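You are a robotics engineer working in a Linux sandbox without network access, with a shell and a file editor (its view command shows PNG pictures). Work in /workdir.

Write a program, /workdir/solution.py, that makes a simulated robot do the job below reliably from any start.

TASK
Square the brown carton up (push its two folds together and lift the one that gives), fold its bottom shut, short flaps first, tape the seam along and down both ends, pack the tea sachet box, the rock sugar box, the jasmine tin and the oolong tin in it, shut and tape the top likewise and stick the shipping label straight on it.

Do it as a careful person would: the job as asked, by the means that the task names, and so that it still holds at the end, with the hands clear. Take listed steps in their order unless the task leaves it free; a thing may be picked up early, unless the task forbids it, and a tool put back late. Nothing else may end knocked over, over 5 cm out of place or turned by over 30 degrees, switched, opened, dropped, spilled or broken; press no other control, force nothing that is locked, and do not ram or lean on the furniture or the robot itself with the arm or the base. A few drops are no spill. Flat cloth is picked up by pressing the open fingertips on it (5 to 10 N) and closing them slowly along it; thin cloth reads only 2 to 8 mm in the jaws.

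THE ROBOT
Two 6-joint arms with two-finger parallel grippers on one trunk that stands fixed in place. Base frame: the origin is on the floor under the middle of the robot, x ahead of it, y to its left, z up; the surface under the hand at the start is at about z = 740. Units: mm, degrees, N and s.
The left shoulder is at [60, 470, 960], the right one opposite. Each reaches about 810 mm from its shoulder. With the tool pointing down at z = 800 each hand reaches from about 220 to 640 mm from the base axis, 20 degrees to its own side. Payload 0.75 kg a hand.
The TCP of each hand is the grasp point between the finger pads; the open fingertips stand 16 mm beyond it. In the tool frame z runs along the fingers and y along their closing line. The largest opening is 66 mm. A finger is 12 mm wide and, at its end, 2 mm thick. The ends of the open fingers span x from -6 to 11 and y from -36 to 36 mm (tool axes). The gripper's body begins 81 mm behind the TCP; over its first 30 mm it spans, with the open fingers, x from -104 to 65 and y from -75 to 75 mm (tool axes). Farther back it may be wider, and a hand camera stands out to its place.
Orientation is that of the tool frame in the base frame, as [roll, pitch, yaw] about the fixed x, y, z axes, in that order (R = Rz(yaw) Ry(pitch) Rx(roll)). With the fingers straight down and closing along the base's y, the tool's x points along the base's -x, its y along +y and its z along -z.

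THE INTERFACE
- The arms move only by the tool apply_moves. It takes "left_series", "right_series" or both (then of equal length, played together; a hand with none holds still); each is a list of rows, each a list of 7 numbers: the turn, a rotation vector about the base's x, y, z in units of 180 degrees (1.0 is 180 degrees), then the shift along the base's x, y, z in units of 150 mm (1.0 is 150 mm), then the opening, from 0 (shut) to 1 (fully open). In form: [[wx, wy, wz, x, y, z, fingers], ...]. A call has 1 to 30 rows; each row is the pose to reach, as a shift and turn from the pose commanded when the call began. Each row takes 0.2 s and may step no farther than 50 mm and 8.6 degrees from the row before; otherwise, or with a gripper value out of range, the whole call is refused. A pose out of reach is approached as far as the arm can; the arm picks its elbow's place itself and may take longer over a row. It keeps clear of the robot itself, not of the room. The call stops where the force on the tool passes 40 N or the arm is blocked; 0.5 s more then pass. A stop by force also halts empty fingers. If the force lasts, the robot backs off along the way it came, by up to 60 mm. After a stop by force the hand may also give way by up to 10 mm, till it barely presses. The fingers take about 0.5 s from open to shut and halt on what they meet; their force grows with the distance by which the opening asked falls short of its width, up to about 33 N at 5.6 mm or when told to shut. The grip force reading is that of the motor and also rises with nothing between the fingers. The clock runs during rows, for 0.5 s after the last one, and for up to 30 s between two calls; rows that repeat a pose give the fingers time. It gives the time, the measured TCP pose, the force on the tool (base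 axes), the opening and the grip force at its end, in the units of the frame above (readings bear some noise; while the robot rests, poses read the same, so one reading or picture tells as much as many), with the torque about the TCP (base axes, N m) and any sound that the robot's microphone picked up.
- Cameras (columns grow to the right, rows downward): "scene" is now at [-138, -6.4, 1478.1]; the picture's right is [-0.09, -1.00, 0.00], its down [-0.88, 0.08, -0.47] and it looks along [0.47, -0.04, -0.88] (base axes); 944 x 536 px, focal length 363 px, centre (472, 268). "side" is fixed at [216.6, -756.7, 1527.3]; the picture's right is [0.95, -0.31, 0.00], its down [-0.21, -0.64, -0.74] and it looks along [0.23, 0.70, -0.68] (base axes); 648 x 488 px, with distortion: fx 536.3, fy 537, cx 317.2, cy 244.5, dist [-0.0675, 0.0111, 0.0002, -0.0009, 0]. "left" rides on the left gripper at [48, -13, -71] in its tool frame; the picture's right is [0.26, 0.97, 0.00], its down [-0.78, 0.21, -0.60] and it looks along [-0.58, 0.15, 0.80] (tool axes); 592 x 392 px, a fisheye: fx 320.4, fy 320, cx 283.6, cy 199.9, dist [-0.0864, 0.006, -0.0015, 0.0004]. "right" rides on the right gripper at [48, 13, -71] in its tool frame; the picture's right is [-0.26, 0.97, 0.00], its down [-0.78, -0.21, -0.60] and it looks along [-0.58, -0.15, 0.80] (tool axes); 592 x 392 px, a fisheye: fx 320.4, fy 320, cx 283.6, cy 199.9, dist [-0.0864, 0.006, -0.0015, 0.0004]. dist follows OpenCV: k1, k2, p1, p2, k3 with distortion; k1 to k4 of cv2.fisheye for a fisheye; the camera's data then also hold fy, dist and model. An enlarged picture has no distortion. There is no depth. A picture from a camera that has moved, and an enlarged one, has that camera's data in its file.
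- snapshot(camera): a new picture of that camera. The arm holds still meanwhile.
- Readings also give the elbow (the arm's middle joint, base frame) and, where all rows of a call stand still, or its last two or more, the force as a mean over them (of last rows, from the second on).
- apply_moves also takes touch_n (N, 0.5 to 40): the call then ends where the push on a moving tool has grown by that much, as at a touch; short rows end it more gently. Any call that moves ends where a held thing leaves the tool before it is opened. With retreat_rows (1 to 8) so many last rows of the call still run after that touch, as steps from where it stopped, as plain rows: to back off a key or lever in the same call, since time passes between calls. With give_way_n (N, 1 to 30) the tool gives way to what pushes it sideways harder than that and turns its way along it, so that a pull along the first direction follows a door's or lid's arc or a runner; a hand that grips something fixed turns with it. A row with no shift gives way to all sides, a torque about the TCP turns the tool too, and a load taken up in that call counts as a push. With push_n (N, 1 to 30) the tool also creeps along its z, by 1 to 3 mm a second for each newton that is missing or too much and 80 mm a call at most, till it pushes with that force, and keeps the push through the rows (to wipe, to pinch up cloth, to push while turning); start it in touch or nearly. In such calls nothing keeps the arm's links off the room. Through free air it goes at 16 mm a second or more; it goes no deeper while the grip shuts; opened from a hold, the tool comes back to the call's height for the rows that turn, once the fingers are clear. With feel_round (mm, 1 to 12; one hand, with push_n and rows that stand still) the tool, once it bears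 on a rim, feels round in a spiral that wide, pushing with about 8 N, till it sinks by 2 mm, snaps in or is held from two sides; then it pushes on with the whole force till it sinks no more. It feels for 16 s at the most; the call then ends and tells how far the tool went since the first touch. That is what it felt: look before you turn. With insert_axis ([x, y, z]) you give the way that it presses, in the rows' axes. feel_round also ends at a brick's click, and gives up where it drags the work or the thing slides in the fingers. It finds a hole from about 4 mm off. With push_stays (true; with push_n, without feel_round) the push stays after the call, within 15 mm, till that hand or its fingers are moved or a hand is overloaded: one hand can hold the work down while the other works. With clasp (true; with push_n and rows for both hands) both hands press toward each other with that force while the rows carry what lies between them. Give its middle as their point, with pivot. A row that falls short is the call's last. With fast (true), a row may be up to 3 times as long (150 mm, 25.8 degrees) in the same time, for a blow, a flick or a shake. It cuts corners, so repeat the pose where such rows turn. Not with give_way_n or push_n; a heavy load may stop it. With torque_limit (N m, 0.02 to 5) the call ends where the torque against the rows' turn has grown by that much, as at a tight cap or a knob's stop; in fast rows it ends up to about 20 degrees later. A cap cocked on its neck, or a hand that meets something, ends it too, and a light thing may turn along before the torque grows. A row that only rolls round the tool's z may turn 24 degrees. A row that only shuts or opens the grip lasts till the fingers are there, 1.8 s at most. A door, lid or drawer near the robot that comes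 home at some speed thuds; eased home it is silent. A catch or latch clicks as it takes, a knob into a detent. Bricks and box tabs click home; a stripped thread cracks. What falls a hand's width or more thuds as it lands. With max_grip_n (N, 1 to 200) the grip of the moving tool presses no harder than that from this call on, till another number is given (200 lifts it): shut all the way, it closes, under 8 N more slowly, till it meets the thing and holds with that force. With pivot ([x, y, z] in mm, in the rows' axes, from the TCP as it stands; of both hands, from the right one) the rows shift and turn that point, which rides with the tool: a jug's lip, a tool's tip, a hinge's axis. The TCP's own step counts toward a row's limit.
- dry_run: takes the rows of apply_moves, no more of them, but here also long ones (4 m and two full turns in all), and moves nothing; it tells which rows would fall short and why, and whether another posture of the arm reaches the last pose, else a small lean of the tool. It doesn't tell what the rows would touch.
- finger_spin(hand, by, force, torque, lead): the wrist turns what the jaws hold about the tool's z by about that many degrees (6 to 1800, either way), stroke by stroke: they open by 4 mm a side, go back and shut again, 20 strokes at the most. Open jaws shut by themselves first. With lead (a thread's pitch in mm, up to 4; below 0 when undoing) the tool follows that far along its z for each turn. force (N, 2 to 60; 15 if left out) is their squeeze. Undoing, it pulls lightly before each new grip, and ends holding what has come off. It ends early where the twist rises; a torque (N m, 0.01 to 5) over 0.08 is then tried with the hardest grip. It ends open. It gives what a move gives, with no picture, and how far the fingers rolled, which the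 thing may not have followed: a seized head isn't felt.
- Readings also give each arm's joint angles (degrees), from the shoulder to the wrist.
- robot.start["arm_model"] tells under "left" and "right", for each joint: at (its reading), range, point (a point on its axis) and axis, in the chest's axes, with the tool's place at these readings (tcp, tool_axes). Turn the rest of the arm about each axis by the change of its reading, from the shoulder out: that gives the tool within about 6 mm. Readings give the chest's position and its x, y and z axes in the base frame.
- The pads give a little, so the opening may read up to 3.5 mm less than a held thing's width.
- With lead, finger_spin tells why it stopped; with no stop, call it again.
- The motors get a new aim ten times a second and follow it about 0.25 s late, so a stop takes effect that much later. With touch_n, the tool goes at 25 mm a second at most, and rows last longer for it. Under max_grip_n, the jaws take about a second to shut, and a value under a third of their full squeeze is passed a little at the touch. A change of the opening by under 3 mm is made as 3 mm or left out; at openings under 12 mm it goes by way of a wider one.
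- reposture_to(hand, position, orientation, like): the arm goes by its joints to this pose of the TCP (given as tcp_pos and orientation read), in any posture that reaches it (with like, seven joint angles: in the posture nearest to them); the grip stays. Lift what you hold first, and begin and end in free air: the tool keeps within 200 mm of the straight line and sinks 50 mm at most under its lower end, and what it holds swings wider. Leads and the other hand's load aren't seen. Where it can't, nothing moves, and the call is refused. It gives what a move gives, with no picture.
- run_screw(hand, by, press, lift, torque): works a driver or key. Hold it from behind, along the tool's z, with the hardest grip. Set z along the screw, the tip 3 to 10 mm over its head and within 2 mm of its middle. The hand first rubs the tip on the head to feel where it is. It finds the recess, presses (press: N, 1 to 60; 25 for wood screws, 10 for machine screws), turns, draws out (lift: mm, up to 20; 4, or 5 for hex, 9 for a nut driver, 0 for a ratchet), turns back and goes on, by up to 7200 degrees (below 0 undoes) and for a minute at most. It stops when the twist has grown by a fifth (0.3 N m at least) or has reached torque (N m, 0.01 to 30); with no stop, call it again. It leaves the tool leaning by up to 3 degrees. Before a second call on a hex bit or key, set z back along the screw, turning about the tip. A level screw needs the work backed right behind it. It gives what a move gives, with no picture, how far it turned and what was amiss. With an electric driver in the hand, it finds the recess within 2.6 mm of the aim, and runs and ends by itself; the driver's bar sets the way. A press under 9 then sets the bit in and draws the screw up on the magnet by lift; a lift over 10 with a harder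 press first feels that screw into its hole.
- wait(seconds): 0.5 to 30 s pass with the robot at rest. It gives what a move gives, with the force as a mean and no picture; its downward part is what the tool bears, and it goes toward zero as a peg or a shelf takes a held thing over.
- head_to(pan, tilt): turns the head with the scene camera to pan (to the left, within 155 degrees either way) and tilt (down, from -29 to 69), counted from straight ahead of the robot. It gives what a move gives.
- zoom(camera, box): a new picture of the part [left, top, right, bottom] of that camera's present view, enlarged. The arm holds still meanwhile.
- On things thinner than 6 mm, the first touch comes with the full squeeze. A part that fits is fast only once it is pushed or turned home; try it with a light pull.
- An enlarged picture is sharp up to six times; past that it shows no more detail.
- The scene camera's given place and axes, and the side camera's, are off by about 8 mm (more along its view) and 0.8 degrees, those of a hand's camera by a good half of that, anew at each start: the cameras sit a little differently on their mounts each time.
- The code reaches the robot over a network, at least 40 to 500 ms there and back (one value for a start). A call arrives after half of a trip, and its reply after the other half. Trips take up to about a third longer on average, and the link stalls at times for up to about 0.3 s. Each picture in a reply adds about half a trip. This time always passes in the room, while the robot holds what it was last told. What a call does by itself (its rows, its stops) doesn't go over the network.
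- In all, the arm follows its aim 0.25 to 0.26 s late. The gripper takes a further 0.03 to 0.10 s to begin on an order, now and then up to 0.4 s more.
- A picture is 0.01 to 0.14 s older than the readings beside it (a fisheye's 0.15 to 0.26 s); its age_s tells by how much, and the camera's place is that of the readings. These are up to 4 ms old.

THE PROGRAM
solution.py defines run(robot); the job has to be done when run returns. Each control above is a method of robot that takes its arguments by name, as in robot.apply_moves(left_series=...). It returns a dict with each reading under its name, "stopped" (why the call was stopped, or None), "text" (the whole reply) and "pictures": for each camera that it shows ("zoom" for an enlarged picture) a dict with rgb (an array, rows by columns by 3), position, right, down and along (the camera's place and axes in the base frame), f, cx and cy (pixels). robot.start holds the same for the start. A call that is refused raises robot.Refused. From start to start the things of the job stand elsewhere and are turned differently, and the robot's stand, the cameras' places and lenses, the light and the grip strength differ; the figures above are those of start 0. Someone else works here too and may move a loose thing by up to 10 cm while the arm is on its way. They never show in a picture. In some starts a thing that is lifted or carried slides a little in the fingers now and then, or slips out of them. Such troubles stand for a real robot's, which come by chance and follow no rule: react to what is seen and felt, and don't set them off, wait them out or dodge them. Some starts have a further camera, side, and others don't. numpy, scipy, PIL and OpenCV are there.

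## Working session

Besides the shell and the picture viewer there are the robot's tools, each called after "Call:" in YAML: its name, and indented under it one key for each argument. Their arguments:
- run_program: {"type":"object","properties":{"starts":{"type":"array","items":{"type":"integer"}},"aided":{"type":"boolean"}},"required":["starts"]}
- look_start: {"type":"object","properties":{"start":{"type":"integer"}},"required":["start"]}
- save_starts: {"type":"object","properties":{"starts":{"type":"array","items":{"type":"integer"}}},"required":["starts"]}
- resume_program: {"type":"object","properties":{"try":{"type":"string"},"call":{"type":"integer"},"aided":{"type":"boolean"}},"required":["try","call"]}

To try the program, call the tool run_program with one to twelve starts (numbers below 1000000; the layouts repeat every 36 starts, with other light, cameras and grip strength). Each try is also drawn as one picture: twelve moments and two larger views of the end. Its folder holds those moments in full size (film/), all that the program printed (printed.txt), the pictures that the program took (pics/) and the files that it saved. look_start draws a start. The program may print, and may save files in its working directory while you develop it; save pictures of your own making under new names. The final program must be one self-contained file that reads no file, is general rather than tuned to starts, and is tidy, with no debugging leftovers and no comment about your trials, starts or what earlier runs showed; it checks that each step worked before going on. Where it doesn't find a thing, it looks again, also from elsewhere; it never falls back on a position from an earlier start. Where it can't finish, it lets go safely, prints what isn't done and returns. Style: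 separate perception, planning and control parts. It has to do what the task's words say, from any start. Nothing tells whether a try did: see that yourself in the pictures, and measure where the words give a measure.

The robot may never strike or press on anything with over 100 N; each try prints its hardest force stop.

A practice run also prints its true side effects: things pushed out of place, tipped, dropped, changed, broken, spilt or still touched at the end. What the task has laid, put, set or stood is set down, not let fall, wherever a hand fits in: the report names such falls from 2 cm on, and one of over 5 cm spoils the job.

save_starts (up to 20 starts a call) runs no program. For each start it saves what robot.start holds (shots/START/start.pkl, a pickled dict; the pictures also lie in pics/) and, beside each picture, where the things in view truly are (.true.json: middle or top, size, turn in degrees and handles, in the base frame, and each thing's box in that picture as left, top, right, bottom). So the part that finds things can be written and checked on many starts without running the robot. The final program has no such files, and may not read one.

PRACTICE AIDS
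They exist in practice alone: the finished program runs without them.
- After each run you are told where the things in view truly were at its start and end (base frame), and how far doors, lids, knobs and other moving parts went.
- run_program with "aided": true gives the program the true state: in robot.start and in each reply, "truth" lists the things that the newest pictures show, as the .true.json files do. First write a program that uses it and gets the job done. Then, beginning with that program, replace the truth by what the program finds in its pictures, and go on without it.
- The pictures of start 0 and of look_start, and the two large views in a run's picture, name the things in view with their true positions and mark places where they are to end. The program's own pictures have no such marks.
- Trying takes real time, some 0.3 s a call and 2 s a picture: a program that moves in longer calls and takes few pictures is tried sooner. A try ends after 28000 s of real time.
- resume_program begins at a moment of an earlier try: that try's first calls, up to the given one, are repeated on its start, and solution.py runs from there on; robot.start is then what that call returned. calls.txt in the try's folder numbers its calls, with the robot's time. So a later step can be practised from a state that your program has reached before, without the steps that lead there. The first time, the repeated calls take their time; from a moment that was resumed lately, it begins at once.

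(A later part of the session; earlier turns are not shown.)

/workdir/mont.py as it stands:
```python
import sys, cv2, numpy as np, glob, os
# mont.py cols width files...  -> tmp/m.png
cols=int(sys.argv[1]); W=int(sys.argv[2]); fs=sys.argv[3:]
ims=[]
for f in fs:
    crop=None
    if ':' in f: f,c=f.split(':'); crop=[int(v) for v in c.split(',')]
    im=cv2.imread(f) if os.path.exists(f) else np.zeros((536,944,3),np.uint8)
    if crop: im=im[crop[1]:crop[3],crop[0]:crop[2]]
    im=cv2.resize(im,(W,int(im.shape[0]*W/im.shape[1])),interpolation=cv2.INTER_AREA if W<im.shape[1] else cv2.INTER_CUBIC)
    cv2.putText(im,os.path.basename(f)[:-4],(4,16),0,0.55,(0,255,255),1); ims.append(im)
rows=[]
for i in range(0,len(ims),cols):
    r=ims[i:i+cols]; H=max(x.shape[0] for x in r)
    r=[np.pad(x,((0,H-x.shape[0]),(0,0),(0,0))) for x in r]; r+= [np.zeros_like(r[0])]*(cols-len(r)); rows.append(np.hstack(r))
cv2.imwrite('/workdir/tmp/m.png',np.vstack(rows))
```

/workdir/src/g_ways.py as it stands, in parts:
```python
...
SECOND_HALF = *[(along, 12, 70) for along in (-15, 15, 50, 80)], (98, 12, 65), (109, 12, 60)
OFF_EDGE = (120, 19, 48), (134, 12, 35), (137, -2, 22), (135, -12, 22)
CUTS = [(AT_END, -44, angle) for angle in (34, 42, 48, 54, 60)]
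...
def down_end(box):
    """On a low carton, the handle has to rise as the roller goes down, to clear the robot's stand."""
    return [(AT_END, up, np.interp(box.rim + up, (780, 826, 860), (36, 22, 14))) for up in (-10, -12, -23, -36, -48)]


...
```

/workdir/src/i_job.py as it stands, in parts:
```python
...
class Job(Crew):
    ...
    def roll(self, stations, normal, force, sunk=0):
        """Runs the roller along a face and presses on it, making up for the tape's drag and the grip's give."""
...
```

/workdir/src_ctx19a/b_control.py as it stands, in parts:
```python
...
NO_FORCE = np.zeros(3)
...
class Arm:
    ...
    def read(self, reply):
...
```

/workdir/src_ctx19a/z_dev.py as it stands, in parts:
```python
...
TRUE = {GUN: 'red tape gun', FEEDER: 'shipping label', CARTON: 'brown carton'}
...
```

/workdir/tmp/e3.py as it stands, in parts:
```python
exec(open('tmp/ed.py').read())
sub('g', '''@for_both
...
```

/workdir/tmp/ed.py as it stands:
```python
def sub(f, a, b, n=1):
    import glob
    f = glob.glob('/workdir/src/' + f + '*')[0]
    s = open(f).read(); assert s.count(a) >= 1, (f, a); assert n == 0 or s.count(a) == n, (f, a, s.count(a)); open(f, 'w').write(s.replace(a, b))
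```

```bash
cd /workdir
sed -n '2788,2789p;2255p;2257p;2677p' solution.py; for s in 110:481 110:601 122:458 127:463 132:413 132:522 132:663 141:401; do st=${s%:*}; n=${s#*:}; echo "-- $s"; grep -B7 -E "\[$n\] roll" runs/112_start$st/roll.txt | sed 's/^.*\[/[/' | cut -c1-130; done
```

```text
        self.motion.go(hand, raised(grasp, 45))
        self.motion.go(hand, grasp, step=10, free=False)
        motion.go(RIGHT, *[goals[2]._replace(opening=opening) for opening in (25, 0, 0)], free=False, max_grip_n=200)
        self.roll(OFF_EDGE[-1:], NO_FORCE, 0)
        sunk = self.roll(down_end(box), box.along, 6)
-- 110:481
[473] roll at(111,-0,6) miss(-2,0,1) ff7 F(-4,-2,4) w21.8 TRUE (110,-3,11) g57 ax -1,-1
[475] swin at(139,2,-17) miss(-4,-1,5) ff0 F(1,2,-3) w21.8 TRUE (143,-2,-17) g24 ax -1,-2
[476] roll at(139,2,-18) miss(-4,-1,6) ff0 F(1,1,-2) w21.8 TRUE (143,-2,-18) g24 ax -1,-2
[477] roll at(137,-0,-21) miss(-2,1,9) ff0 F(2,1,-3) w21.8 TRUE (140,-4,-21) g23 ax -1,-3
[478] roll at(134,-1,-22) miss(1,1,10) ff0 F(4,2,-4) w21.8 TRUE (138,-5,-23) g23 ax -1,-3
[479] roll at(116,1,5) miss(10,-1,-15) ff6 F(-3,-3,-3) w21.8 TRUE (120,-3,5) g14 ax -3,-2
[480] roll at(114,5,6) miss(4,-5,-16) ff6 F(12,3,-1) w21.8 TRUE (118,1,6) g14 ax -2,-1
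[481] roll at(99,4,7) miss(16,-5,-17) ff6 F(5,3,0) w21.8 TRUE (102,-3,12) g10 ax -3,-2
-- 110:601
[594] roll at(117,5,3) miss(3,-5,-13) ff6 F(13,3,-1) w21.8 TRUE (119,7,4) g14 ax 0,-1
[595] roll at(117,5,3) miss(1,-5,-13) ff6 F(16,5,0) w21.8 TRUE (120,8,3) g14 ax 1,-0
[596] roll at(117,4,0) miss(-0,-4,-12) ff6 F(15,5,4) w21.8 TRUE (120,4,4) g12 ax 1,0
[597] roll at(116,2,-2) miss(2,-2,-10) ff6 F(16,3,5) w21.8 TRUE (119,5,4) g10 ax 1,-0
[598] roll at(115,0,-3) miss(1,-0,-9) ff6 F(17,5,5) w21.8 TRUE (119,4,4) g10 ax -0,-0
[599] roll at(103,-5,-31) miss(13,4,8) ff6 F(2,1,4) w24.6 TRUE (106,3,10) g358 ax -6,-2
[600] roll at(87,-3,-33) miss(21,1,10) ff6 F(5,3,-1) w24.6 TRUE (89,3,10) g359 ax -7,-3
[601] roll at(86,-3,-33) miss(22,1,10) ff6 F(2,0,-1) w24.6 TRUE (88,4,12) g359 ax -7,-3
-- 122:458
[450] roll at(109,0,7) miss(0,-0,1) ff7 F(-3,-2,3) w21.8 TRUE (100,3,11) g57 ax -1,-0
[452] swin at(138,1,-18) miss(-3,-1,6) ff0 F(1,0,-2) w21.8 TRUE (137,3,-15) g23 ax -0,-0
[453] roll at(138,1,-19) miss(-3,-1,7) ff0 F(-1,-0,-2) w21.8 TRUE (135,3,-13) g22 ax -0,0
[454] roll at(136,-0,-21) miss(-1,0,9) ff0 F(2,1,-4) w21.8 TRUE (133,2,-15) g22 ax -0,0
[455] roll at(134,-0,-20) miss(1,-0,8) ff0 F(4,2,-5) w21.8 TRUE (132,3,-16) g22 ax -0,0
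[456] roll at(118,1,6) miss(8,-1,-16) ff6 F(-3,-2,-2) w21.8 TRUE (116,4,9) g14 ax -1,-0
[457] roll at(100,4,5) miss(20,-5,-15) ff6 F(5,5,-2) w21.8 TRUE (98,8,11) g10 ax -1,0
[458] roll at(87,2,2) miss(20,-4,-12) ff6 F(5,4,-0) w21.8 TRUE (84,5,11) g8 ax -1,-0
-- 127:463
[455] roll at(111,-1,9) miss(-2,1,1) ff7 F(-4,-4,3) w21.8 TRUE (103,-5,11) g56 ax -1,-1
[457] swin at(137,1,-19) miss(-2,-0,7) ff0 F(2,0,-3) w21.8 TRUE (135,-2,-19) g23 ax -1,1
[458] roll at(137,0,-20) miss(-2,-0,8) ff0 F(1,2,-2) w21.8 TRUE (134,-2,-17) g22 ax -1,1
[459] roll at(135,1,-20) miss(0,-1,8) ff0 F(3,2,-4) w21.8 TRUE (133,-2,-20) g23 ax -1,1
[460] roll at(133,1,-19) miss(2,-1,7) ff0 F(3,4,-5) w21.8 TRUE (132,-1,-18) g22 ax -1,1
[461] roll at(119,-1,7) miss(7,1,-17) ff6 F(-4,-4,-1) w21.8 TRUE (117,-5,6) g14 ax -1,1
[462] roll at(100,4,8) miss(21,-5,-18) ff6 F(6,5,-1) w21.8 TRUE (99,-0,10) g11 ax -3,2
[463] roll at(88,3,3) miss(20,-4,-13) ff6 F(6,3,-1) w21.8 TRUE (84,-1,10) g8 ax -2,2
-- 132:413
[405] roll at(78,0,7) miss(2,-0,1) ff7 F(-3,-3,3) w21.6 TRUE (64,5,11) g66 ax -1,0
[406] roll at(99,0,6) miss(-1,-0,1) ff7 F(-3,-3,2) w21.6 TRUE (88,5,10) g62 ax -2,-0
[407] roll at(107,-0,5) miss(2,0,1) ff7 F(-4,-4,2) w21.6 TRUE (95,6,11) g56 ax -1,-0
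[409] swin at(139,3,-10) miss(-4,-3,-2) ff0 F(0,0,-3) w21.6 TRUE (134,8,-3) g22 ax -0,1
[410] roll at(139,3,-10) miss(-4,-3,-2) ff0 F(1,1,-3) w21.6 TRUE (133,8,-2) g21 ax -0,1
[411] roll at(119,0,2) miss(7,-1,-12) ff6 F(-1,-2,-1) w21.6 TRUE (114,6,9) g12 ax -1,2
[412] roll at(99,5,2) miss(22,-5,-12) ff6 F(5,4,-2) w21.6 TRUE (94,10,10) g10 ax -2,1
[413] roll at(89,3,-2) miss(19,-3,-8) ff6 F(6,2,-2) w22.0 TRUE (82,9,11) g7 ax -1,1
-- 132:522
[514] roll at(49,0,7) miss(1,-0,1) ff7 F(-2,-3,4) w21.6 TRUE (37,0,11) g67 ax -3,-0
[515] roll at(80,1,7) miss(-0,-1,1) ff7 F(-3,-4,4) w21.6 TRUE (68,0,11) g67 ax -4,0
[516] roll at(97,0,5) miss(1,-0,2) ff7 F(-3,-1,3) w22.0 TRUE (85,-1,10) g62 ax -4,0
[517] roll at(109,0,4) miss(0,-0,2) ff7 F(-4,-2,3) w22.0 TRUE (97,-1,10) g56 ax -4,0
[519] swin at(139,4,-20) miss(-4,-4,8) ff0 F(1,1,-3) w21.6 TRUE (134,2,-13) g22 ax -3,2
[520] roll at(138,4,-20) miss(-3,-4,8) ff0 F(0,1,-2) w21.6 TRUE (134,2,-13) g22 ax -3,2
[521] roll at(134,-0,-27) miss(1,0,15) ff0 F(3,3,-5) w21.6 TRUE (130,-2,-22) g22 ax -2,1
[522] roll at(132,-1,-26) miss(3,1,14) ff0 F(0,-0,-6) w21.6 TRUE (128,-3,-20) g21 ax -3,1
-- 132:663
[655] roll at(108,-1,4) miss(1,1,2) ff7 F(-4,-2,4) w21.6 TRUE (97,0,11) g56 ax -1,0
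[657] swin at(136,2,-19) miss(-1,-2,7) ff0 F(1,0,-2) w21.6 TRUE (133,1,-12) g22 ax -1,1
[658] roll at(135,2,-20) miss(-0,-2,8) ff0 F(-0,0,-3) w21.6 TRUE (132,2,-12) g22 ax -1,1
[659] roll at(134,1,-21) miss(1,-1,9) ff0 F(1,2,-3) w21.6 TRUE (131,-0,-14) g22 ax -1,-0
[660] roll at(132,-1,-20) miss(3,0,8) ff0 F(-0,-0,-4) w21.6 TRUE (129,-0,-12) g21 ax -1,-0
[661] roll at(116,-1,3) miss(9,0,-13) ff6 F(-4,-4,-3) w21.6 TRUE (115,-1,8) g14 ax -2,1
[662] roll at(102,4,4) miss(18,-4,-14) ff6 F(5,4,-2) w21.6 TRUE (100,4,11) g11 ax -2,1
[663] roll at(89,2,1) miss(18,-2,-11) ff6 F(5,4,-0) w22.0 TRUE (87,3,10) g10 ax -1,1
-- 141:401
[393] roll at(110,0,2) miss(-1,-0,3) ff7 F(-4,-2,3) w22.1 TRUE (102,0,11) g55 ax -3,-0
[395] swin at(138,1,-18) miss(-3,-1,6) ff0 F(1,-0,-2) w21.8 TRUE (139,1,-13) g22 ax -3,1
[396] roll at(137,1,-19) miss(-2,-1,7) ff0 F(1,-0,-2) w21.8 TRUE (138,0,-14) g22 ax -3,1
[397] roll at(136,1,-20) miss(-1,-1,8) ff0 F(2,2,-3) w21.8 TRUE (137,2,-16) g22 ax -3,1
[398] roll at(134,-0,-21) miss(1,0,9) ff0 F(3,2,-5) w21.8 TRUE (136,0,-17) g22 ax -3,1
[399] roll at(115,1,5) miss(11,-1,-15) ff6 F(-3,-2,-4) w21.8 TRUE (116,1,11) g13 ax -4,2
[400] roll at(98,5,5) miss(20,-6,-15) ff6 F(6,6,-3) w21.8 TRUE (100,5,11) g11 ax -4,1
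[401] roll at(88,1,2) miss(20,-2,-12) ff6 F(6,5,-2) w21.8 TRUE (89,1,11) g9 ax -4,1
```

```bash
cd /workdir && tail -32 runs/112_start133/log.txt | cut -c1-250; grep -E "\[1(3[5-9]|4[0-3]|5[6-9]|60)\]" runs/112_start133/moves.txt | cut -c1-200; echo; grep -A14 "== 10" runs/112_start130/log.txt | cut -c1-220
```

```text
  [83] see tape gun (466,-436,769) 0.83/890 n3 err(-2,-5,0) y0 t0
  [83] see label fee (585,-294,740) 0.99/1780 n3 err(-0,-6) y0 t0
  [83] see carton (429,49,1,1) 0.82/3965 n3 err(1,-4) y-1.0 
== 0 look the table over done, ck 83, t 0 cpu 28
  [134] see tea sache (520,199,767)TIP 0.43/355 n3 err(-0,-1,-6) y-0 t0
   !! [142] STOP stopped in row 17 (left hand): the force on the tool passed its limit at 40 N (the readings are from after the
  [142] TROUBLE stopped in row 17 (left hand): the force on the tool passed its limit at 40 N (the readings are from @ persist:2207 clear_table:2312 stow:2276 pick_up:2255
  [142]  | l p(534,210,852) miss(0,0,0) r0 F(-2,0,6) w64.3 | r p(297,-470,1057) miss(0,0,0) r0 F(-0,0,-0) w65.9
  [153] see tea sache (520,198,767)TIP 0.43/360 n3 err(-0,-1,-6) y-0 t0
  [160] TROUBLE the left arm cannot reach [518. 205. 836.] @ persist:2207 clear_table:2312 stow:2276 pick_up:2255
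  [160]  | l p(520,197,837) miss(0,1,0) r1 F(-4,3,1) w64.3 | r p(299,-470,1057) miss(-1,0,0) r0 F(1,0,0) w65.9
  [171] see tea sache (520,198,767)TIP 0.43/360 n3 err(-0,-1,-6) y-0 t0
  [178] TROUBLE the left arm cannot reach [519. 193. 843.] @ persist:2207 clear_table:2312 stow:2276 pick_up:2255
  [178]  | l p(521,197,837) miss(-1,1,-1) r0 F(-2,1,2) w64.3 | r p(300,-471,1055) miss(-1,1,2) r0 F(1,-1,0) w65.9
  [189] see tea sache (520,198,767)TIP 0.44/365 n3 err(-0,-1,-6) y-0 t0
  [196] TROUBLE the left arm cannot reach [520. 193. 843.] @ persist:2207 clear_table:2312 stow:2276 pick_up:2255
  [196]  | l p(520,199,836) miss(-0,-1,1) r0 F(-3,2,0) w64.3 | r p(300,-470,1056) miss(-1,0,1) r0 F(2,-0,1) w65.9
GAVE UP clear the goods out of the way the left arm cannot reach [520. 193. 843.]
  [137] travel<begin | l p(520,200,838) miss(1,-1,-1) r0 F(-5,3,2) w64.3
  [138] begin<approach | l p(522,198,836) miss(-1,1,1) r0 F(-5,2,0) w64.3
  [156] travel<begin | l p(520,199,838) miss(0,-1,-1) r0 F(-4,2,-0) w64.3
  [157] begin<approach | l p(520,198,837) miss(1,0,0) r1 F(-4,4,1) w64.3

== 10 tape the top done, ck 957, t 0 cpu 15
  [962] see carton (342,-26,137,90,90,89,82,-1,844) 0.82/1655 n1 err(-0,2) y-0.6 
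  [963] label None 0.00/0 | true (-355,100,-31) y30.4 t0
  [971] see label fee NONE 0.40/725 n2 
  [986] see label fee NONE 0.39/715 n2 
  [1001] see label fee NONE 0.39/710 n2 
  [1008] TROUBLE the label feeder does not stay in its place @ persist:2207 label:2850 take_label:2871 approach:2148
  [1008]  | l p(296,470,1059) miss(2,-0,-1) r1 F(0,-0,0) w5.8 | r p(299,-470,1057) miss(-0,0,1) r0 F(3,1,2) w29.8
  [1016] see carton (342,-26,137,90,90,89,82,-1,844) 0.83/1670 n1 err(-0,2) y-0.6 
  [1017] label None 0.00/0 | true (-355,100,-31) y30.4 t0
  [1025] see label fee NONE 0.39/720 n2 
  [1040] see label fee NONE 0.39/710 n2 
  [1055] see label fee NONE 0.39/715 n2 
  [1062] TROUBLE the label feeder does not stay in its place @ persist:2207 label:2850 take_label:2871 approach:2148
  [1062]  | l p(297,470,1059) miss(1,-0,-1) r1 F(0,0,0) w19.7 | r p(299,-470,1056) miss(-1,0,1) r0 F(3,1,-0) w29.8
```

```bash
cd /workdir && cat > tmp/le.py <<'E'
import glob,re,sys
for f in sorted(glob.glob('runs/%s_start*/roll.txt'%sys.argv[1])):
    L=[re.search(r'\[(\d+)\] (\w+) at\((.*?)\) miss\((.*?)\) ff(\d+) F\((.*?)\) w\S+ ?(?:TRUE \((.*?)\) g(\d+))?',l) for l in open(f)]
    L=[m for m in L if m]
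    for i,m in enumerate(L):
        if m[2]=='swin' and 125<int(m[3].split(',')[0])<146 and int(m[3].split(',')[2])>-40:
            s=''
            for k in L[i-1:i+9]:
                a=k[3].split(','); t=(k[7] or '?,?,?').split(','); ms=k[4].split(',')
                s+=' %s%s,%s/%s(%s)'%('*' if k[5]!='0' else '',t[0],t[2],a[2],ms[2])
            print(f[5:17],m[1],s)
E
python3 tmp/le.py 103; echo; python3 tmp/le.py 112
```

```text
103_start10/ 398  *91,11/10(1) 134,-21/-20(-0) 134,-21/-20(0) *125,-31/-14(-2) *126,-48/-24(-2) *127,-65/-37(-0) *127,-76/-47(-1) *129,-77/-52(8) *127,-71/-48(4) *130,-64/-43(-1)
103_start10/ 622  *89,12/9(1) 143,-40/-25(5) 140,-38/-25(5) *127,-40/-19(3) *127,-49/-23(-3) *126,-64/-37(-0) *126,-78/-47(-1) *129,-76/-50(6) *126,-72/-47(3) *130,-64/-42(-2)
103_start12/ 387  *103,11/9(0) 142,-23/-21(1) 141,-24/-22(2) *127,-21/-17(1) *127,-37/-28(2) *127,-46/-36(-1) *126,-58/-48(0) *128,-57/-47(3) *130,-55/-45(1) *130,-50/-43(-1)
103_start12/ 827  *101,10/7(-0) 136,-23/-21(1) 136,-24/-22(2) *124,-24/-20(4) *125,-24/-16(-0) *124,-32/-23(-3) *125,-48/-37(0) *124,-58/-49(1) *126,-59/-47(3) *125,-54/-44(0)
103_start16/ 447  *96,11/15(-0) 133,-21/-17(-3) 133,-21/-17(-3) *127,-31/-18(2) *127,-35/-22(-4) *126,-49/-37(-0) *127,-60/-46(-2) *128,-65/-52(8) *128,-62/-49(5) *128,-53/-41(-3)
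103_start16/ 898  *94,11/13(0) 127,-15/-12(-8) 127,-15/-12(-8) 129,-16/-14(-6) 130,-20/-17(-3) *124,-32/-24(8) *126,-32/-21(5) *126,-31/-21(-5) *127,-42/-32(-5) *125,-53/-44(-4)
103_start17/ 430  *100,11/5(1) 153,-36/-21(1) 152,-35/-22(2) *125,-29/-14(-2) *126,-41/-21(5) *126,-41/-16(0) *126,-51/-23(-3) *127,-66/-35(-2) *127,-79/-47(-1) *132,-73/-47(3)
103_start17/ 873  *102,10/6(0) 144,-27/-24(4) 143,-26/-24(4) *124,-29/-20(4) *125,-30/-15(-1) *126,-37/-16(0) *125,-52/-26(0) *125,-52/-26(0) *126,-53/-26(0) *125,-62/-37(-0)
103_start17/ 1037  *92,10/2(1) 150,-46/-26(6) 148,-46/-27(7) 144,-50/-30(10) 144,-51/-30(10) *124,-28/-8(-8) *123,-32/-10(-6) *124,-35/-14(-2) *124,-50/-26(0) *126,-62/-37(-0)
103_start17/ 1203  *97,10/5(1) 140,-24/-23(3) 138,-24/-24(4) *124,-26/-20(4) *123,-27/-15(-1) *125,-45/-27(1) *125,-58/-37(-0) *125,-59/-36(-1) *125,-71/-49(1) *125,-71/-49(1)
103_start22/ 434  *92,12/13(1) 134,-24/-20(0) 133,-23/-20(0) *126,-29/-14(-2) *126,-43/-28(2) *126,-52/-35(-2) *126,-62/-46(-2) *128,-64/-51(7) *129,-63/-49(5) *128,-56/-43(-1)
103_start22/ 914  *88,11/14(1) 127,-25/-23(3) 127,-25/-23(3) *122,-31/-18(2) *123,-39/-23(-3) *122,-56/-37(0) *122,-71/-49(1) *122,-71/-48(4) *125,-64/-44(0) 168,-71/-54(-1)
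103_start34/ 408  *97,10/7(1) 137,-20/-24(4) 138,-23/-24(4) *127,-21/-18(2) *127,-31/-26(0) *128,-44/-34(-3) *127,-58/-48(-0) *130,-61/-51(7) *130,-57/-47(3) *130,-52/-42(-2)
103_start34/ 900  *100,10/10(-0) 139,-25/-19(-1) 139,-26/-19(-1) *125,-30/-18(2) *125,-30/-14(-2) *125,-39/-23(-3) *127,-58/-38(1) *126,-69/-48(-0) *127,-68/-48(4) *128,-64/-45(1)
103_start35/ 464  *96,11/9(0) 138,-18/-16(-4) 137,-17/-16(-4) *125,-21/-14(-2) *127,-36/-26(-0) *127,-56/-39(2) *126,-67/-47(-1) *127,-69/-52(8) *127,-62/-46(2) *128,-56/-42(-2)
103_start4/r 403  *94,12/10(1) 135,-20/-22(2) 135,-20/-22(2) *126,-21/-19(3) *127,-31/-27(1) *126,-39/-36(-1) *127,-54/-49(1) *128,-51/-46(2) *128,-46/-43(-1) *130,-44/-42(-2)
103_start4/r 897  *94,11/9(1) 132,-21/-22(2) 133,-23/-23(3) *123,-26/-19(3) *124,-25/-18(-8) *123,-28/-21(-5) *123,-43/-37(-0) *122,-58/-52(4) *122,-57/-51(7) *123,-58/-50(6)
103_start5/r 353  *100,11/9(0) 142,-22/-21(1) 141,-22/-23(3) *126,-17/-14(-2) *126,-31/-27(1) *126,-42/-37(0) *126,-55/-48(0) *127,-57/-50(6) *129,-49/-44(0) *131,-48/-43(-1)
103_start5/r 800  *99,10/9(-0) 135,-24/-21(1) 135,-24/-22(2) *123,-32/-25(9) *122,-30/-20(4) *122,-30/-16(-10) *121,-33/-20(-6) *123,-50/-37(-0) *122,-60/-47(-1) *123,-59/-47(3)

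112_start110 475  *110,11/6(1) 143,-17/-17(5) 143,-18/-18(6) 140,-21/-21(9) 138,-23/-22(10) *120,5/5(-15) *118,6/6(-16) *102,12/7(-17) *-126,-45/-45(3) *-125,-42/-37(6)
112_start110 589  *98,11/4(2) 140,-16/-17(5) 138,-16/-18(6) 139,-18/-19(7) 137,-17/-17(5) *119,4/3(-13) *119,4/3(-13) *120,3/3(-13) *120,4/0(-12) *119,4/-2(-10)
112_start116 391  *126,-3/-1(1) 141,-16/-10(-2) 142,-18/-11(-1) *126,-16/-8(-2) *125,-23/-14(2) *126,-34/-24(1) *126,-46/-34(-2) *126,-61/-48(0) *128,-62/-50(6) *128,-58/-47(3)
112_start116 885  *107,10/7(0) 138,-18/-17(5) 137,-17/-17(5) *126,-21/-15(5) *125,-20/-12(2) *125,-19/-11(-1) *126,-29/-20(-3) *127,-43/-35(-1) *128,-57/-48(-0) *127,-56/-47(3)
112_start122 452  *100,11/7(1) 137,-15/-18(6) 135,-13/-19(7) 133,-15/-21(9) 132,-16/-20(8) *116,9/6(-16) *98,11/5(-15) *84,11/2(-12) *-126,-50/-44(2) *-125,-49/-38(7)
112_start122 564  *105,10/8(1) 135,-8/-12(0) 135,-9/-12(0) *126,-13/-12(2) *125,-11/-11(-1) *126,-27/-26(3) *127,-39/-36(-0) *126,-53/-49(1) *128,-54/-50(6) *128,-49/-44(-0)
112_start122 1021  *101,10/8(0) 129,-10/-11(-1) 128,-9/-12(-0) *122,-13/-9(-1) *122,-13/-8(-4) *123,-14/-11(-12) *122,-14/-12(-11) *123,-31/-29(6) *122,-51/-50(14) *122,-50/-48(12)
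112_start127 457  *103,11/9(1) 135,-19/-19(7) 134,-17/-20(8) 133,-20/-20(8) 132,-18/-19(7) *117,6/7(-17) *99,10/8(-18) *84,10/3(-13) *-126,-44/-42(-0) *-125,-44/-38(7)
112_start127 568  *108,10/9(1) 133,-14/-14(2) 133,-14/-15(3) *125,-16/-12(2) *126,-19/-13(1) *127,-30/-20(-3) *125,-47/-36(0) *125,-58/-46(-2) *128,-63/-51(7) *127,-58/-47(3)
112_start127 1016  *105,9/6(1) 139,-10/-10(-2) 136,-8/-11(-1) *124,-15/-12(2) *125,-16/-12(-0) *125,-22/-18(-5) *125,-41/-36(0) *124,-54/-47(-1) *125,-54/-47(3) *125,-52/-46(2)
112_start130 462  *98,12/12(1) 130,-19/-16(4) 128,-18/-17(5) *127,-27/-10(0) *127,-28/-11(-1) *126,-40/-24(1) *126,-55/-37(1) *127,-65/-47(-1) *127,-64/-49(5) *127,-63/-47(3)
112_start130 905  *101,10/12(0) 131,-17/-12(0) 132,-19/-12(0) *125,-35/-13(3) *126,-35/-12(-0) *125,-43/-21(-2) *126,-60/-36(0) *126,-75/-49(1) *125,-73/-49(5) *127,-65/-44(-0)
112_start132 409  *95,11/5(1) 134,-3/-10(-2) 133,-2/-10(-2) *114,9/2(-12) *94,10/2(-12) *82,11/-2(-8) *-126,-55/-48(6) *-126,-53/-38(7) *-124,-51/-32(1) *-125,-48/-22(3)
112_start132 519  *97,10/4(2) 134,-13/-20(8) 134,-13/-20(8) 130,-22/-27(15) 128,-20/-26(14) *-125,-55/-48(6) *-125,-53/-45(3) *-125,-53/-36(5) *-125,-46/-22(3) *-125,-35/-4(3)
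112_start132 657  *97,11/4(2) 133,-12/-19(7) 132,-12/-20(8) 131,-14/-21(9) 129,-12/-20(8) *115,8/3(-13) *100,11/4(-14) *87,10/1(-11) *-126,-52/-45(3) *-126,-53/-37(6)
112_start132 771  *97,11/4(2) 133,-10/-16(4) 133,-10/-17(5) *126,-17/-13(3) *126,-18/-13(1) *126,-29/-23(-0) *126,-45/-35(-1) *125,-61/-47(-1) *128,-62/-49(5) *127,-54/-44(0)
112_start132 1227  *101,10/10(1) 130,-10/-10(-2) 131,-12/-11(-1) *123,-17/-7(-3) *122,-24/-14(2) *123,-37/-26(3) *124,-53/-38(2) *123,-67/-51(3) *124,-65/-46(2) *124,-60/-45(1)
112_start135 343  *107,10/8(1) 139,-10/-13(1) 139,-10/-13(1) *125,-2/-4(-6) *126,-12/-12(0) *126,-27/-26(3) *126,-37/-38(2) *126,-49/-48(0) *129,-55/-51(7) *127,-50/-47(3)
112_start135 828  *120,-3/-5(1) 138,-15/-12(-0) 138,-15/-12(0) *122,-19/-14(4) *124,-21/-12(2) *122,-19/-11(-1) *123,-28/-20(-3) *123,-43/-35(-1) *122,-54/-49(1) *123,-54/-47(3)
112_start136 415  *104,11/7(1) 137,-8/-12(-0) 138,-10/-12(-0) *128,-8/-7(-3) *127,-20/-15(3) *127,-31/-22(-1) *128,-48/-34(-2) *128,-62/-47(-1) *130,-65/-52(8) *130,-61/-48(4)
112_start136 872  *104,10/6(1) 137,-10/-12(-0) 137,-10/-12(0) *122,-12/-10(0) *123,-14/-9(-3) *122,-13/-10(-13) *124,-31/-25(2) *124,-56/-47(11) *124,-57/-43(7) *123,-55/-40(4)
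112_start140 417  *106,11/10(1) 138,-15/-12(0) 137,-14/-13(1) *127,-17/-12(2) *125,-19/-13(1) *126,-33/-22(-1) *127,-50/-36(0) *127,-62/-46(-2) *128,-63/-51(7) *128,-61/-48(4)
112_start140 870  *65,11/-16(10) 133,-14/-11(-1) 132,-14/-11(-1) *122,-14/-8(-2) *120,-14/-7(-5) *122,-33/-23(0) *123,-49/-38(2) *122,-61/-49(1) *122,-61/-49(5) *121,-58/-46(2)
112_start141 395  *102,11/2(3) 139,-13/-18(6) 138,-14/-19(7) 137,-16/-20(8) 136,-17/-21(9) *116,11/5(-15) *100,11/5(-15) *89,11/2(-12) *-125,-42/-44(2) *-125,-41/-36(5)
112_start141 511  *110,10/5(0) 144,-14/-14(2) 142,-13/-14(2) *127,-11/-8(-2) *127,-22/-12(-0) *127,-38/-23(0) *127,-50/-34(-2) *127,-63/-47(-1) *130,-68/-54(10) *129,-62/-48(4)
112_start141 957  *101,10/2(3) 137,-15/-17(5) 138,-15/-17(5) *125,-22/-15(5) *125,-20/-9(-1) *126,-24/-12(0) *127,-38/-23(0) *127,-54/-37(1) *125,-66/-48(0) *126,-65/-47(3)
```

```bash
cd /workdir && cat > tmp/e19.py <<'E'
exec(open('tmp/ed.py').read())
sub('g', "(137, -2, 22), (135, -12, 22)", "(137, -4, 22), (135, -18, 22)")
sub('g', "for up in (-10, -12, -23, -36, -48)]", "for up in (-15, -18, -27, -38, -48)]")
sub('i', "        self.roll(OFF_EDGE[-1:], NO_FORCE, 0)\n", "")
E
python3 tmp/e19.py; sed -n 1,133p src/e_seek.py; sed -n 166,268p src/e_seek.py; grep -n "def sound" -A4 src/*.py | head
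```

```text
# ======================================================================================
# Perception: finding the things
# ======================================================================================

FREE = 60, 60, 40  # the spread of a position and a heading that are hardly known


def sound(found, length):
    return found is not None and found.share > 0.45 and found.length > length


def find_table(picture):
    """The outline of the table's top."""
    x, y = np.mgrid[200:900:10, -1000:800:10]
    white, card = picture.sample(np.stack([x, y, np.full(x.shape, TABLE)], axis=-1), 'white', 'card')
    labels = ndimage.label(ndimage.binary_opening(white + card > 0.4, iterations=2))[0]
    top = (labels == np.bincount(labels[labels > 0]).argmax()) & ndimage.binary_opening(white > 0.5, iterations=2)
    return cv2.convexHull(np.column_stack([x[top], y[top]]).astype(np.float32))


def find_leaflet(cloud):
    """The leaflet and the room behind it, from the landmarks that lie in one steep plane."""
    points = cloud[(np.abs(cloud - vec(700, 0, 900)) < vec(250, 600, 110)).all(axis=1)]
    if len(points) < 40:
        return None
    chance, face = np.random.default_rng(0), points[:0]
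    for a, b, c in chance.choice(points, (200, 3)):
        normal = unit(np.cross(b - a, c - a) + 1e-9)
        near = points[np.abs((points - a) @ normal) < 5]
        face = near if len(near) > len(face) and abs(normal[0]) > 0.6 else face
    if len(face) < 30:
        return None
    middle = face.mean(axis=0)
    normal = np.linalg.svd(face - middle, full_matrices=False)[2][2]
    R = frame(-normal * np.sign(normal[0]), Z)
    sides = np.percentile((face - middle) @ R[:, 1], (1, 99))
    middle += R[:, 1] * sides.mean() + R[:, 0] * (TABLE + 133 - middle[2]) / R[2, 0] - R[:, 2] * 60
    return Block(middle, R, vec(145, max(430 - np.ptp(sides) / 2, 215), 60))


def find_good(kind, pictures, spots, floor, screens, guess=None):
    """One of the goods, near its guessed place or else at one of the spots; floor(point) is what it may rest on."""
    def tried(attitude, spot, yaws, among=pictures):
        def shape(values):
            return [resting(kind, attitude, *values)]
        starts = [(*spot[:2], yaw, floor(spot)) for yaw in yaws]
        found = best_fit(shape, starts, (*FREE, 1), among, 20, screens)
        return found, shape(found.values)[0]

    if guess is not None and guess.R[2, 2] > 0.9:
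        for among, share in ((pictures, 0.6), *[([picture], 0.72) for picture in pictures]):
            found, good = tried(np.eye(3), guess.p, [heading(guess.R[:, 0])], among)
            if sound(found, 120) and found.share > share:
                return good
    options = []
    for spot in spots:
        for rank, attitude in enumerate(attitudes(kind)):
            found, good = tried(attitude, spot, [0] if kind.round and not rank else range(0, 180, 30))
            if sound(found, 70):
                options.append((merit(found) * (0.65 if rank else 1), good))
    return max(options, key=lambda option: option[0])[1] if options else None


def from_guess(shape, guess, starts, spread, pictures, screens, reach=30):
    """The fit from the guess if that is a good one, else the best one from the starts."""
    fits = [fit(shape, guess, spread, pictures, (20, 12, 8, 5, 4, 3), screens)] if guess is not None else []
    if starts and not (fits and fits[0].share > 0.7):
        fits.append(best_fit(shape, starts, spread, pictures, reach, screens))
    return max(fits, key=merit, default=None)


def find_pose(parts, height, pictures, guess, spots, screens):
    """The pose of a thing of these parts that lies at this height; its first part may be at one of the spots."""
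    found = from_guess(lambda values: placed(lying(*values, height), parts),
                       guess and (*guess.p[:2], heading(guess.R[:, 0])), around(spots, parts[0].p), FREE, pictures, screens)
    return lying(*found.values, height) if sound(found, 250) else None


def around(spots, point):
    """Starts for a fit, with any heading, that put a thing's point at one of the spots."""
    return [(*(spot - rot(Z, yaw) @ point)[:2], yaw) for spot in spots for yaw in range(0, 360, 30)]


def find_tube(pictures, guess, spots, screens, loose):
    """The lying carton; loose is how uncertain its opening is."""
    if guess is None:
        starts = [(*start, FLAT) for start in around(spots, vec(0, -75, 0))]
    else:
        openings = [guess.opened] if loose < 12 else [FLAT, 20, 45, 65, 85]
        starts = [(*place, guess.yaw, opened) for opened in openings
                  for place in [guess[:2]] + [(spot + guess.left * 75 * cos(opened))[:2] for spot in spots]]
    found = from_guess(lambda values: Tube(*values).blocks(), guess, starts, (*FREE, loose), pictures, screens, 40)
    if found is not None and found.values[3] < 12:
        found = fit(lambda values: Tube(*values, FLAT).blocks(), found.values[:3], FREE, pictures, (12, 6, 4, 3), screens)
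    return Tube(*[*found.values, FLAT][:4]) if sound(found, 400) else None


def flap_evidence(box, side, pictures, screens):
    """How well the outline of one flap matches the pictures."""
    blocks, total = box.blocks(), 0
    for picture in pictures:
        line = outline(blocks, picture.view.position, screens, only=4 + side)
        if line is not None and len(line.part):
            _, clear, in_view = edges_near(line, blocks, picture, 4)
            total += np.sum((clear - 0.45) * in_view * (line.own[:, 0] > -0.8))
    return total


def find_box(pictures, guess, spots, screens, loose):
    """The standing carton, near the guess or at one of the spots; loose is how uncertain each flap is."""
    def shape(values):
        return Box(*values, guess.rim).blocks()

    def flaps_sought(box):
        for side in np.flatnonzero(loose > 12):
            angles = range(-77, 120, 7) if guess.flaps[side] < 80 else guess.flaps[side] + np.arange(-42, 36, 7)
            options = [box._replace(**{box._fields[3 + side]: angle}) for angle in angles]
            box = max(options, key=lambda option: flap_evidence(option, side, pictures, screens)
                      - min(((option.flaps[side] - guess.flaps[side]) / loose[side]) ** 2, 7))
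        return box

    loose = np.broadcast_to(vec(*np.atleast_1d(loose)), 4)
    shear = 5 if guess.rim == ON_FLAPS and min(guess.left, guess.right) < 45 else 1.5
    starts = [(*spot[:2], guess.yaw + turn, *guess[3:-1]) for spot in spots for turn in range(-60, 61, 30)]
    found = from_guess(shape, guess[:-1], starts, (*FREE, *np.minimum(loose, 12), shear), pictures, screens)
    if loose.max() > 12:
        box = flaps_sought(Box(*found.values, guess.rim))
        found = fit(shape, box[:-1], (*FREE, *np.minimum(loose, 8), shear), pictures, (12, 8, 5, 4, 3), screens)
    return Box(*found.values, guess.rim) if sound(found, 350) else None



class Sight:
    """Takes pictures and corrects them by the calibration."""

    def __init__(self, motion):
        self.motion = motion
        self.calibration = Calibration()
        self.whites = {}
        self.overview = None

    def shot(self, hand=None):
        camera = hand or 'scene'
        self.motion.rest(0.5)
        view = View(self.motion.call('snapshot', camera=camera)['pictures'][camera])
        if hand is None:
            self.overview = Shot(view, None, None)
            return self.overview
        return Shot(view, hand, self.motion[hand].q - self.motion[hand].offsets)

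    def enlarged(self, point, half):
        """The head camera's picture of what lies within half of the point."""
        view = self.calibration.corrected(self.overview)
        middle, radius = view.project(point), view.focal * half / np.linalg.norm(point - view.position)
        box = np.r_[np.clip(middle - radius, 0, view.size - 20), np.clip(middle + radius, 20, view.size)]
        reply = self.motion.call('zoom', camera='scene', box=box.astype(int).tolist())
        return Shot(View(reply['pictures']['zoom']), None, None)

    def balance(self):
        """Takes each camera's white from how the table looked to it."""
        for hand in (None, *HANDS):
            colours = [table_colour(self.calibration.corrected(shot)) for shot in self.calibration.shots if shot.hand == hand]
            self.whites[hand] = np.median([colour for colour in colours if colour is not None], axis=0)

    def picture(self, shot):
        return Picture(self.calibration.corrected(shot), self.whites[shot.hand])

    def pictures(self, point, half, hands=()):
        return [self.picture(shot) for shot in (*map(self.shot, hands), self.enlarged(point, half))]


class World(dict):
    """Where the things that lie about were last seen, by their names."""

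    def __init__(self, things, table=None):
        super().__init__(things)
        self.table = table

    def parts(self, name):
        if name == CARTON:
            return self[name].blocks()
        return placed(self[name], {GUN: GUN_PARTS, FEEDER: FEEDER_PARTS}[name]) if name in (GUN, FEEDER) else [self[name]]

    def blocks(self, *without):
        """What stands in the way; the flat carton counts as part of the table."""
        return STAND + [part for name in self if name not in without and not is_flat(self[name]) for part in self.parts(name)]

    def corners(self, name):
        return np.vstack([part.corners() for part in self.parts(name)])

    def inland(self, point):
        """How far a point lies from the table's edges."""
        return cv2.pointPolygonTest(self.table, (float(point[0]), float(point[1])), True)

    def footing(self, carton):
        """How much farther from the table's edge the carton is than it has to be, to neither tip nor hang on it."""
        walls = [crease for crease, _ in carton.creases()[2:]] if isinstance(carton, Box) and carton.rim == ON_FLAPS else []
        return min([self.inland(carton) - 68, *[self.inland(wall) - 12 for wall in walls]])

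    def in_box(self, point):
        box = self.get(CARTON)
        return isinstance(box, Box) and (np.abs(box.local(point)[:2]) < vec(LONG, SHORT) / 2).all()

    def floor(self, point):
        """The height of what a thing at this point would rest on."""
        carton = self.get(CARTON)
        if is_flat(carton) and (np.abs(carton.pose().inverse().at(*point)) < vec(185, np.inf, 125)).all():
            return TABLE + 2 * BOARD
        return FLOOR if self.in_box(point) else TABLE

    def spots(self, name, pictures, paint, height, least):
        """A few places on the table that show this paint and aren't taken by the gun; those at its edge come last."""
        taken = self.parts(GUN) if GUN in self and name != GUN else []
        found = []
        for spot in (spot for picture in pictures for spot in picture.patches(paint, TABLE + height, least)):
            if (spot[0] > 100 and self.inland(vec(max(spot[0], 300), spot[1])) > -20
                    and all(part.distance(spot) > 25 for part in taken)
                    and all(np.linalg.norm(spot - other) > 30 for other in found)):
                found.append(spot)
        return sorted(found, key=lambda spot: self.inland(spot) < 30)[:4]

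    def seek(self, name, pictures, loose):
        """The thing as the pictures show it, or None; loose is how uncertain the carton's folds are."""
        guess, screens = self.get(name), self.blocks(name)
        if name in GOODS:
            spots = self.spots(name, pictures, GOODS[name].paint, 25, 400)
            return find_good(GOODS[name], pictures, spots, self.floor, screens, guess)
        if name == GUN:
            spots = self.spots(name, pictures, 'orange', 40, 2500)
            return find_pose(GUN_PARTS, TABLE + GUN_HEIGHT, pictures, guess, spots, screens)
        if name == FEEDER:
            return find_pose(FEEDER_PARTS, TABLE, pictures, guess, self.spots(name, pictures, 'dark', 50, 3000), screens)
        height = self.corners(name)[:, 2].mean() - TABLE if guess else BOARD
        spots = self.spots(name, pictures[-1:], 'card', height, 12000)[:1]
src/e_seek.py:10:def sound(found, length):
src/e_seek.py-11-    return found is not None and found.share > 0.45 and found.length > length
src/e_seek.py-12-
src/e_seek.py-13-
src/e_seek.py-14-def find_table(picture):
--
src/z_dev.py:40:def sound(found, length):
src/z_dev.py-41-    LASTFIT[0] = found; return _sound(found, length)
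src/z_dev.py-42-def fitq(): f = LASTFIT[0]; return '%.2f/%d' % (f.share, f.length) if f else '-'
src/z_dev.py-43-VERB = set()
```

```bash
cd /workdir && ls runs/112_start133/pics | grep png | tail -22 | tr '\n' ' '; ls runs/112_start133/*.png runs/112_start130/*.png runs/112_start115/*.png runs/112_start110/*.png; grep -E "^\s+\[(3[5-9][0-9])\]|\[381\]" runs/112_start115/log.txt | cut -c1-220; grep -A40 "\[601\] TROUBLE" runs/112_start110/log.txt | cut -c1-200 | head -24; grep -B3 -A3 -E "\[(353|381)\] TROUBLE" runs/112_start130/log.txt | cut -c1-200; python3 mont.py 3 520 runs/112_start133/trouble142.png runs/112_start130/trouble1008.png runs/112_start115/trouble381.png runs/112_start115/film/11*.png runs/112_start110/film/11*.png runs/112_start130/trouble353.png
```

```text
165_zoom.png 172_left.png 173_zoom.png 175_zoom.png 184_zoom.png 185_zoom.png 186_zoom.png 193_left.png 194_zoom.png 195_zoom.png 204_zoom.png 205_zoom.png 206_zoom.png 213_left.png 214_zoom.png 215_zoom.png 224_zoom.png 225_zoom.png 226_zoom.png 233_left.png 234_zoom.png 235_zoom.png runs/112_start110/film.png
runs/112_start110/tape516_0.png
runs/112_start110/tape516_1.png
runs/112_start110/tape637_0.png
runs/112_start110/tape637_1.png
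runs/112_start110/tape694_0.png
runs/112_start110/tape694_1.png
runs/112_start110/trouble481.png
runs/112_start110/trouble601.png
runs/112_start110/trouble685.png
runs/112_start110/trouble743.png
runs/112_start115/film.png
runs/112_start115/trouble381.png
runs/112_start115/trouble430.png
runs/112_start115/trouble475.png
runs/112_start115/trouble520.png
runs/112_start130/film.png
runs/112_start130/label1017.png
runs/112_start130/label1071.png
runs/112_start130/label1125.png
runs/112_start130/label963.png
runs/112_start130/packed759.png
runs/112_start130/tape510_0.png
runs/112_start130/tape510_1.png
runs/112_start130/tape516_-1.png
runs/112_start130/tape573_0.png
runs/112_start130/tape951_0.png
runs/112_start130/tape951_1.png
runs/112_start130/tape957_-1.png
runs/112_start130/trouble1008.png
runs/112_start130/trouble1062.png
runs/112_start130/trouble1116.png
runs/112_start130/trouble1170.png
runs/112_start130/trouble353.png
runs/112_start130/trouble381.png
runs/112_start133/film.png
runs/112_start133/trouble142.png
runs/112_start133/trouble160.png
runs/112_start133/trouble178.png
runs/112_start133/trouble196.png
  [355] see carton (350,-23,141,87,89,51,49,-4,917) 0.83/2665 n1 err(-4,2) y-1.0 FBF:50 RBF:91 RW:89
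  [376] gauge p(3,0,-6) turn(-1,1,0) 0.62/615 true roller err(1,1,3) turn(-5,-1,0)
   !! [381] heard: thud
   !! [381] STOP stopped in row 11 (right hand): the held thing left the tool; the commanded pose is now the measured one
  [381] TROUBLE stopped in row 11 (right hand): the held thing left the tool; the commanded pose is now the measured @ persist:2207 tape:2747 approach:2141 begin:2049 travel:2036
  [381]  | l p(290,22,1029) miss(0,0,0) r0 F(1,-2,2) w65.7 | r p(500,-497,1068) miss(0,0,0) r0 F(-1,1,-1) w0.0
  [395] see carton (350,-23,141,87,89,51,48,-4,917) 0.85/2720 n1 err(-4,2) y-1.1 FBF:50 RBF:91
  [397] see tape gun NONE 0.35/120 n1 
  [601] TROUBLE the tape gun is off its track @ persist:2207 tape:2757 run_tape:2789 roll:2729
  [601]  | l p(392,14,916) miss(-3,-1,3) r1 F(2,0,15) w5.1 | r p(147,174,959) miss(-16,15,10) r2 F(-2,2,-1) w24.6
  [611] gauge p(9,2,3) turn(-0,-10,2) 0.68/740 true roller err(5,-4,-5) turn(1,-1,-1)
   !! [612] heard: snap
  [630] see tape gun (337,-686,769) 0.80/870 n2 err(20,-8,0) y1 t0
  [636] see carton (353,-24,148,90,90,91,91,-4,917) 0.78/2425 n1 err(-9,-3) y0.3 FBF:90
  [637] tape end 0: True length 222, across (-2,-1,0)
  [637] tape end 1: False length 2, across (-3)
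  [638] see tape gun (335,-685,769) 0.87/490 n1 err(21,-9,0) y3 t0
  [645] see tape gun (336,-686,769) 0.88/745 n2 err(20,-8,0) y1 t0
  [654] see tape gun (376,-709,769) 0.76/540 n1 err(21,-6,0) y2 t0
  [661] see tape gun (377,-709,769) 0.85/840 n2 err(20,-6,0) y1 t0
  [670] see tape gun (375,-710,769) 0.75/535 n1 err(21,-6,0) y2 t0
  [677] see tape gun (375,-710,769) 0.86/850 n2 err(21,-6,0) y2 t0
  [685] TROUBLE there is no room for the arms @ persist:2207 tape:2745 take_gun:2671 approach:2140
  [685]  | l p(298,472,1059) miss(0,-2,-2) r1 F(-0,0,-0) w19.2 | r p(299,-471,1057) miss(-1,1,0) r1 F(3,0,1) w43.8
  [693] see carton (353,-24,148,90,90,91,82,-4,917) 0.82/2240 n1 err(-8,-3) y0.1 FBF:90
  [694] tape end 0: True length 222, across (-3,-1,1)
  [694] tape end 1: False length 2, across (-6)
  [695] see tape gun (373,-709,769) 0.75/530 n1 err(21,-6,0) y3 t0
  [702] see tape gun (374,-708,769) 0.85/845 n2 err(20,-7,0) y2 t0
  [712] see tape gun (372,-709,769) 0.77/545 n1 err(22,-6,0) y2 t0
  [719] see tape gun (373,-709,769) 0.84/840 n2 err(21,-6,0) y1 t0
  [728] see tape gun (373,-709,769) 0.76/545 n1 err(21,-5,0) y2 t0
  [325] see carton (360,-17,139,88,88,51,49,-3,917) 0.62/4495 n3 err(1,3) y-1.5 BBF:52 BW:91 FBF:52 LBF:93 LTF:0 LW:89 RBF:90 RTF:-0 RW:89
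  [336] see carton (352,-22,140,91,88,51,48,-3,917) 0.96/2915 n1 err(-4,3) y0.2 FBF:50 RBF:90 RW:90
   !! [353] STOP stopped in row 2 (right hand): the force on the tool passed its limit at 40 N (the readings are from after the
  [353] TROUBLE stopped in row 2 (right hand): the force on the tool passed its limit at 40 N (the readings are from @ persist:2207 tape:2745 take_gun:2677
  [353]  | l p(297,472,1058) miss(0,0,0) r0 F(0,0,0) w52.1 | r p(463,-447,752) miss(0,0,0) r0 F(-1,6,8) w36.5
  [364] see carton (352,-22,140,91,88,51,48,-3,917) 0.95/2900 n1 err(-4,3) y0.2 FBF:50 RBF:90 RW:90
   !! [381] STOP stopped in row 2 (right hand): the force on the tool passed its limit at 40 N (the readings are from after the
  [381] TROUBLE stopped in row 2 (right hand): the force on the tool passed its limit at 40 N (the readings are from @ persist:2207 tape:2745 take_gun:2677
  [381]  | l p(299,468,1058) miss(0,0,0) r0 F(1,0,0) w66.0 | r p(471,-455,751) miss(0,0,0) r0 F(2,4,4) w27.1
  [392] see carton (352,-22,140,91,88,51,48,-2,917) 0.95/2890 n1 err(-4,3) y0.2 FBF:50 RBF:90 RW:90
  [414] gauge p(-3,1,-13) turn(0,5,1) 0.59/565 true roller err(8,-7,5) turn(-8,-1,1)
```

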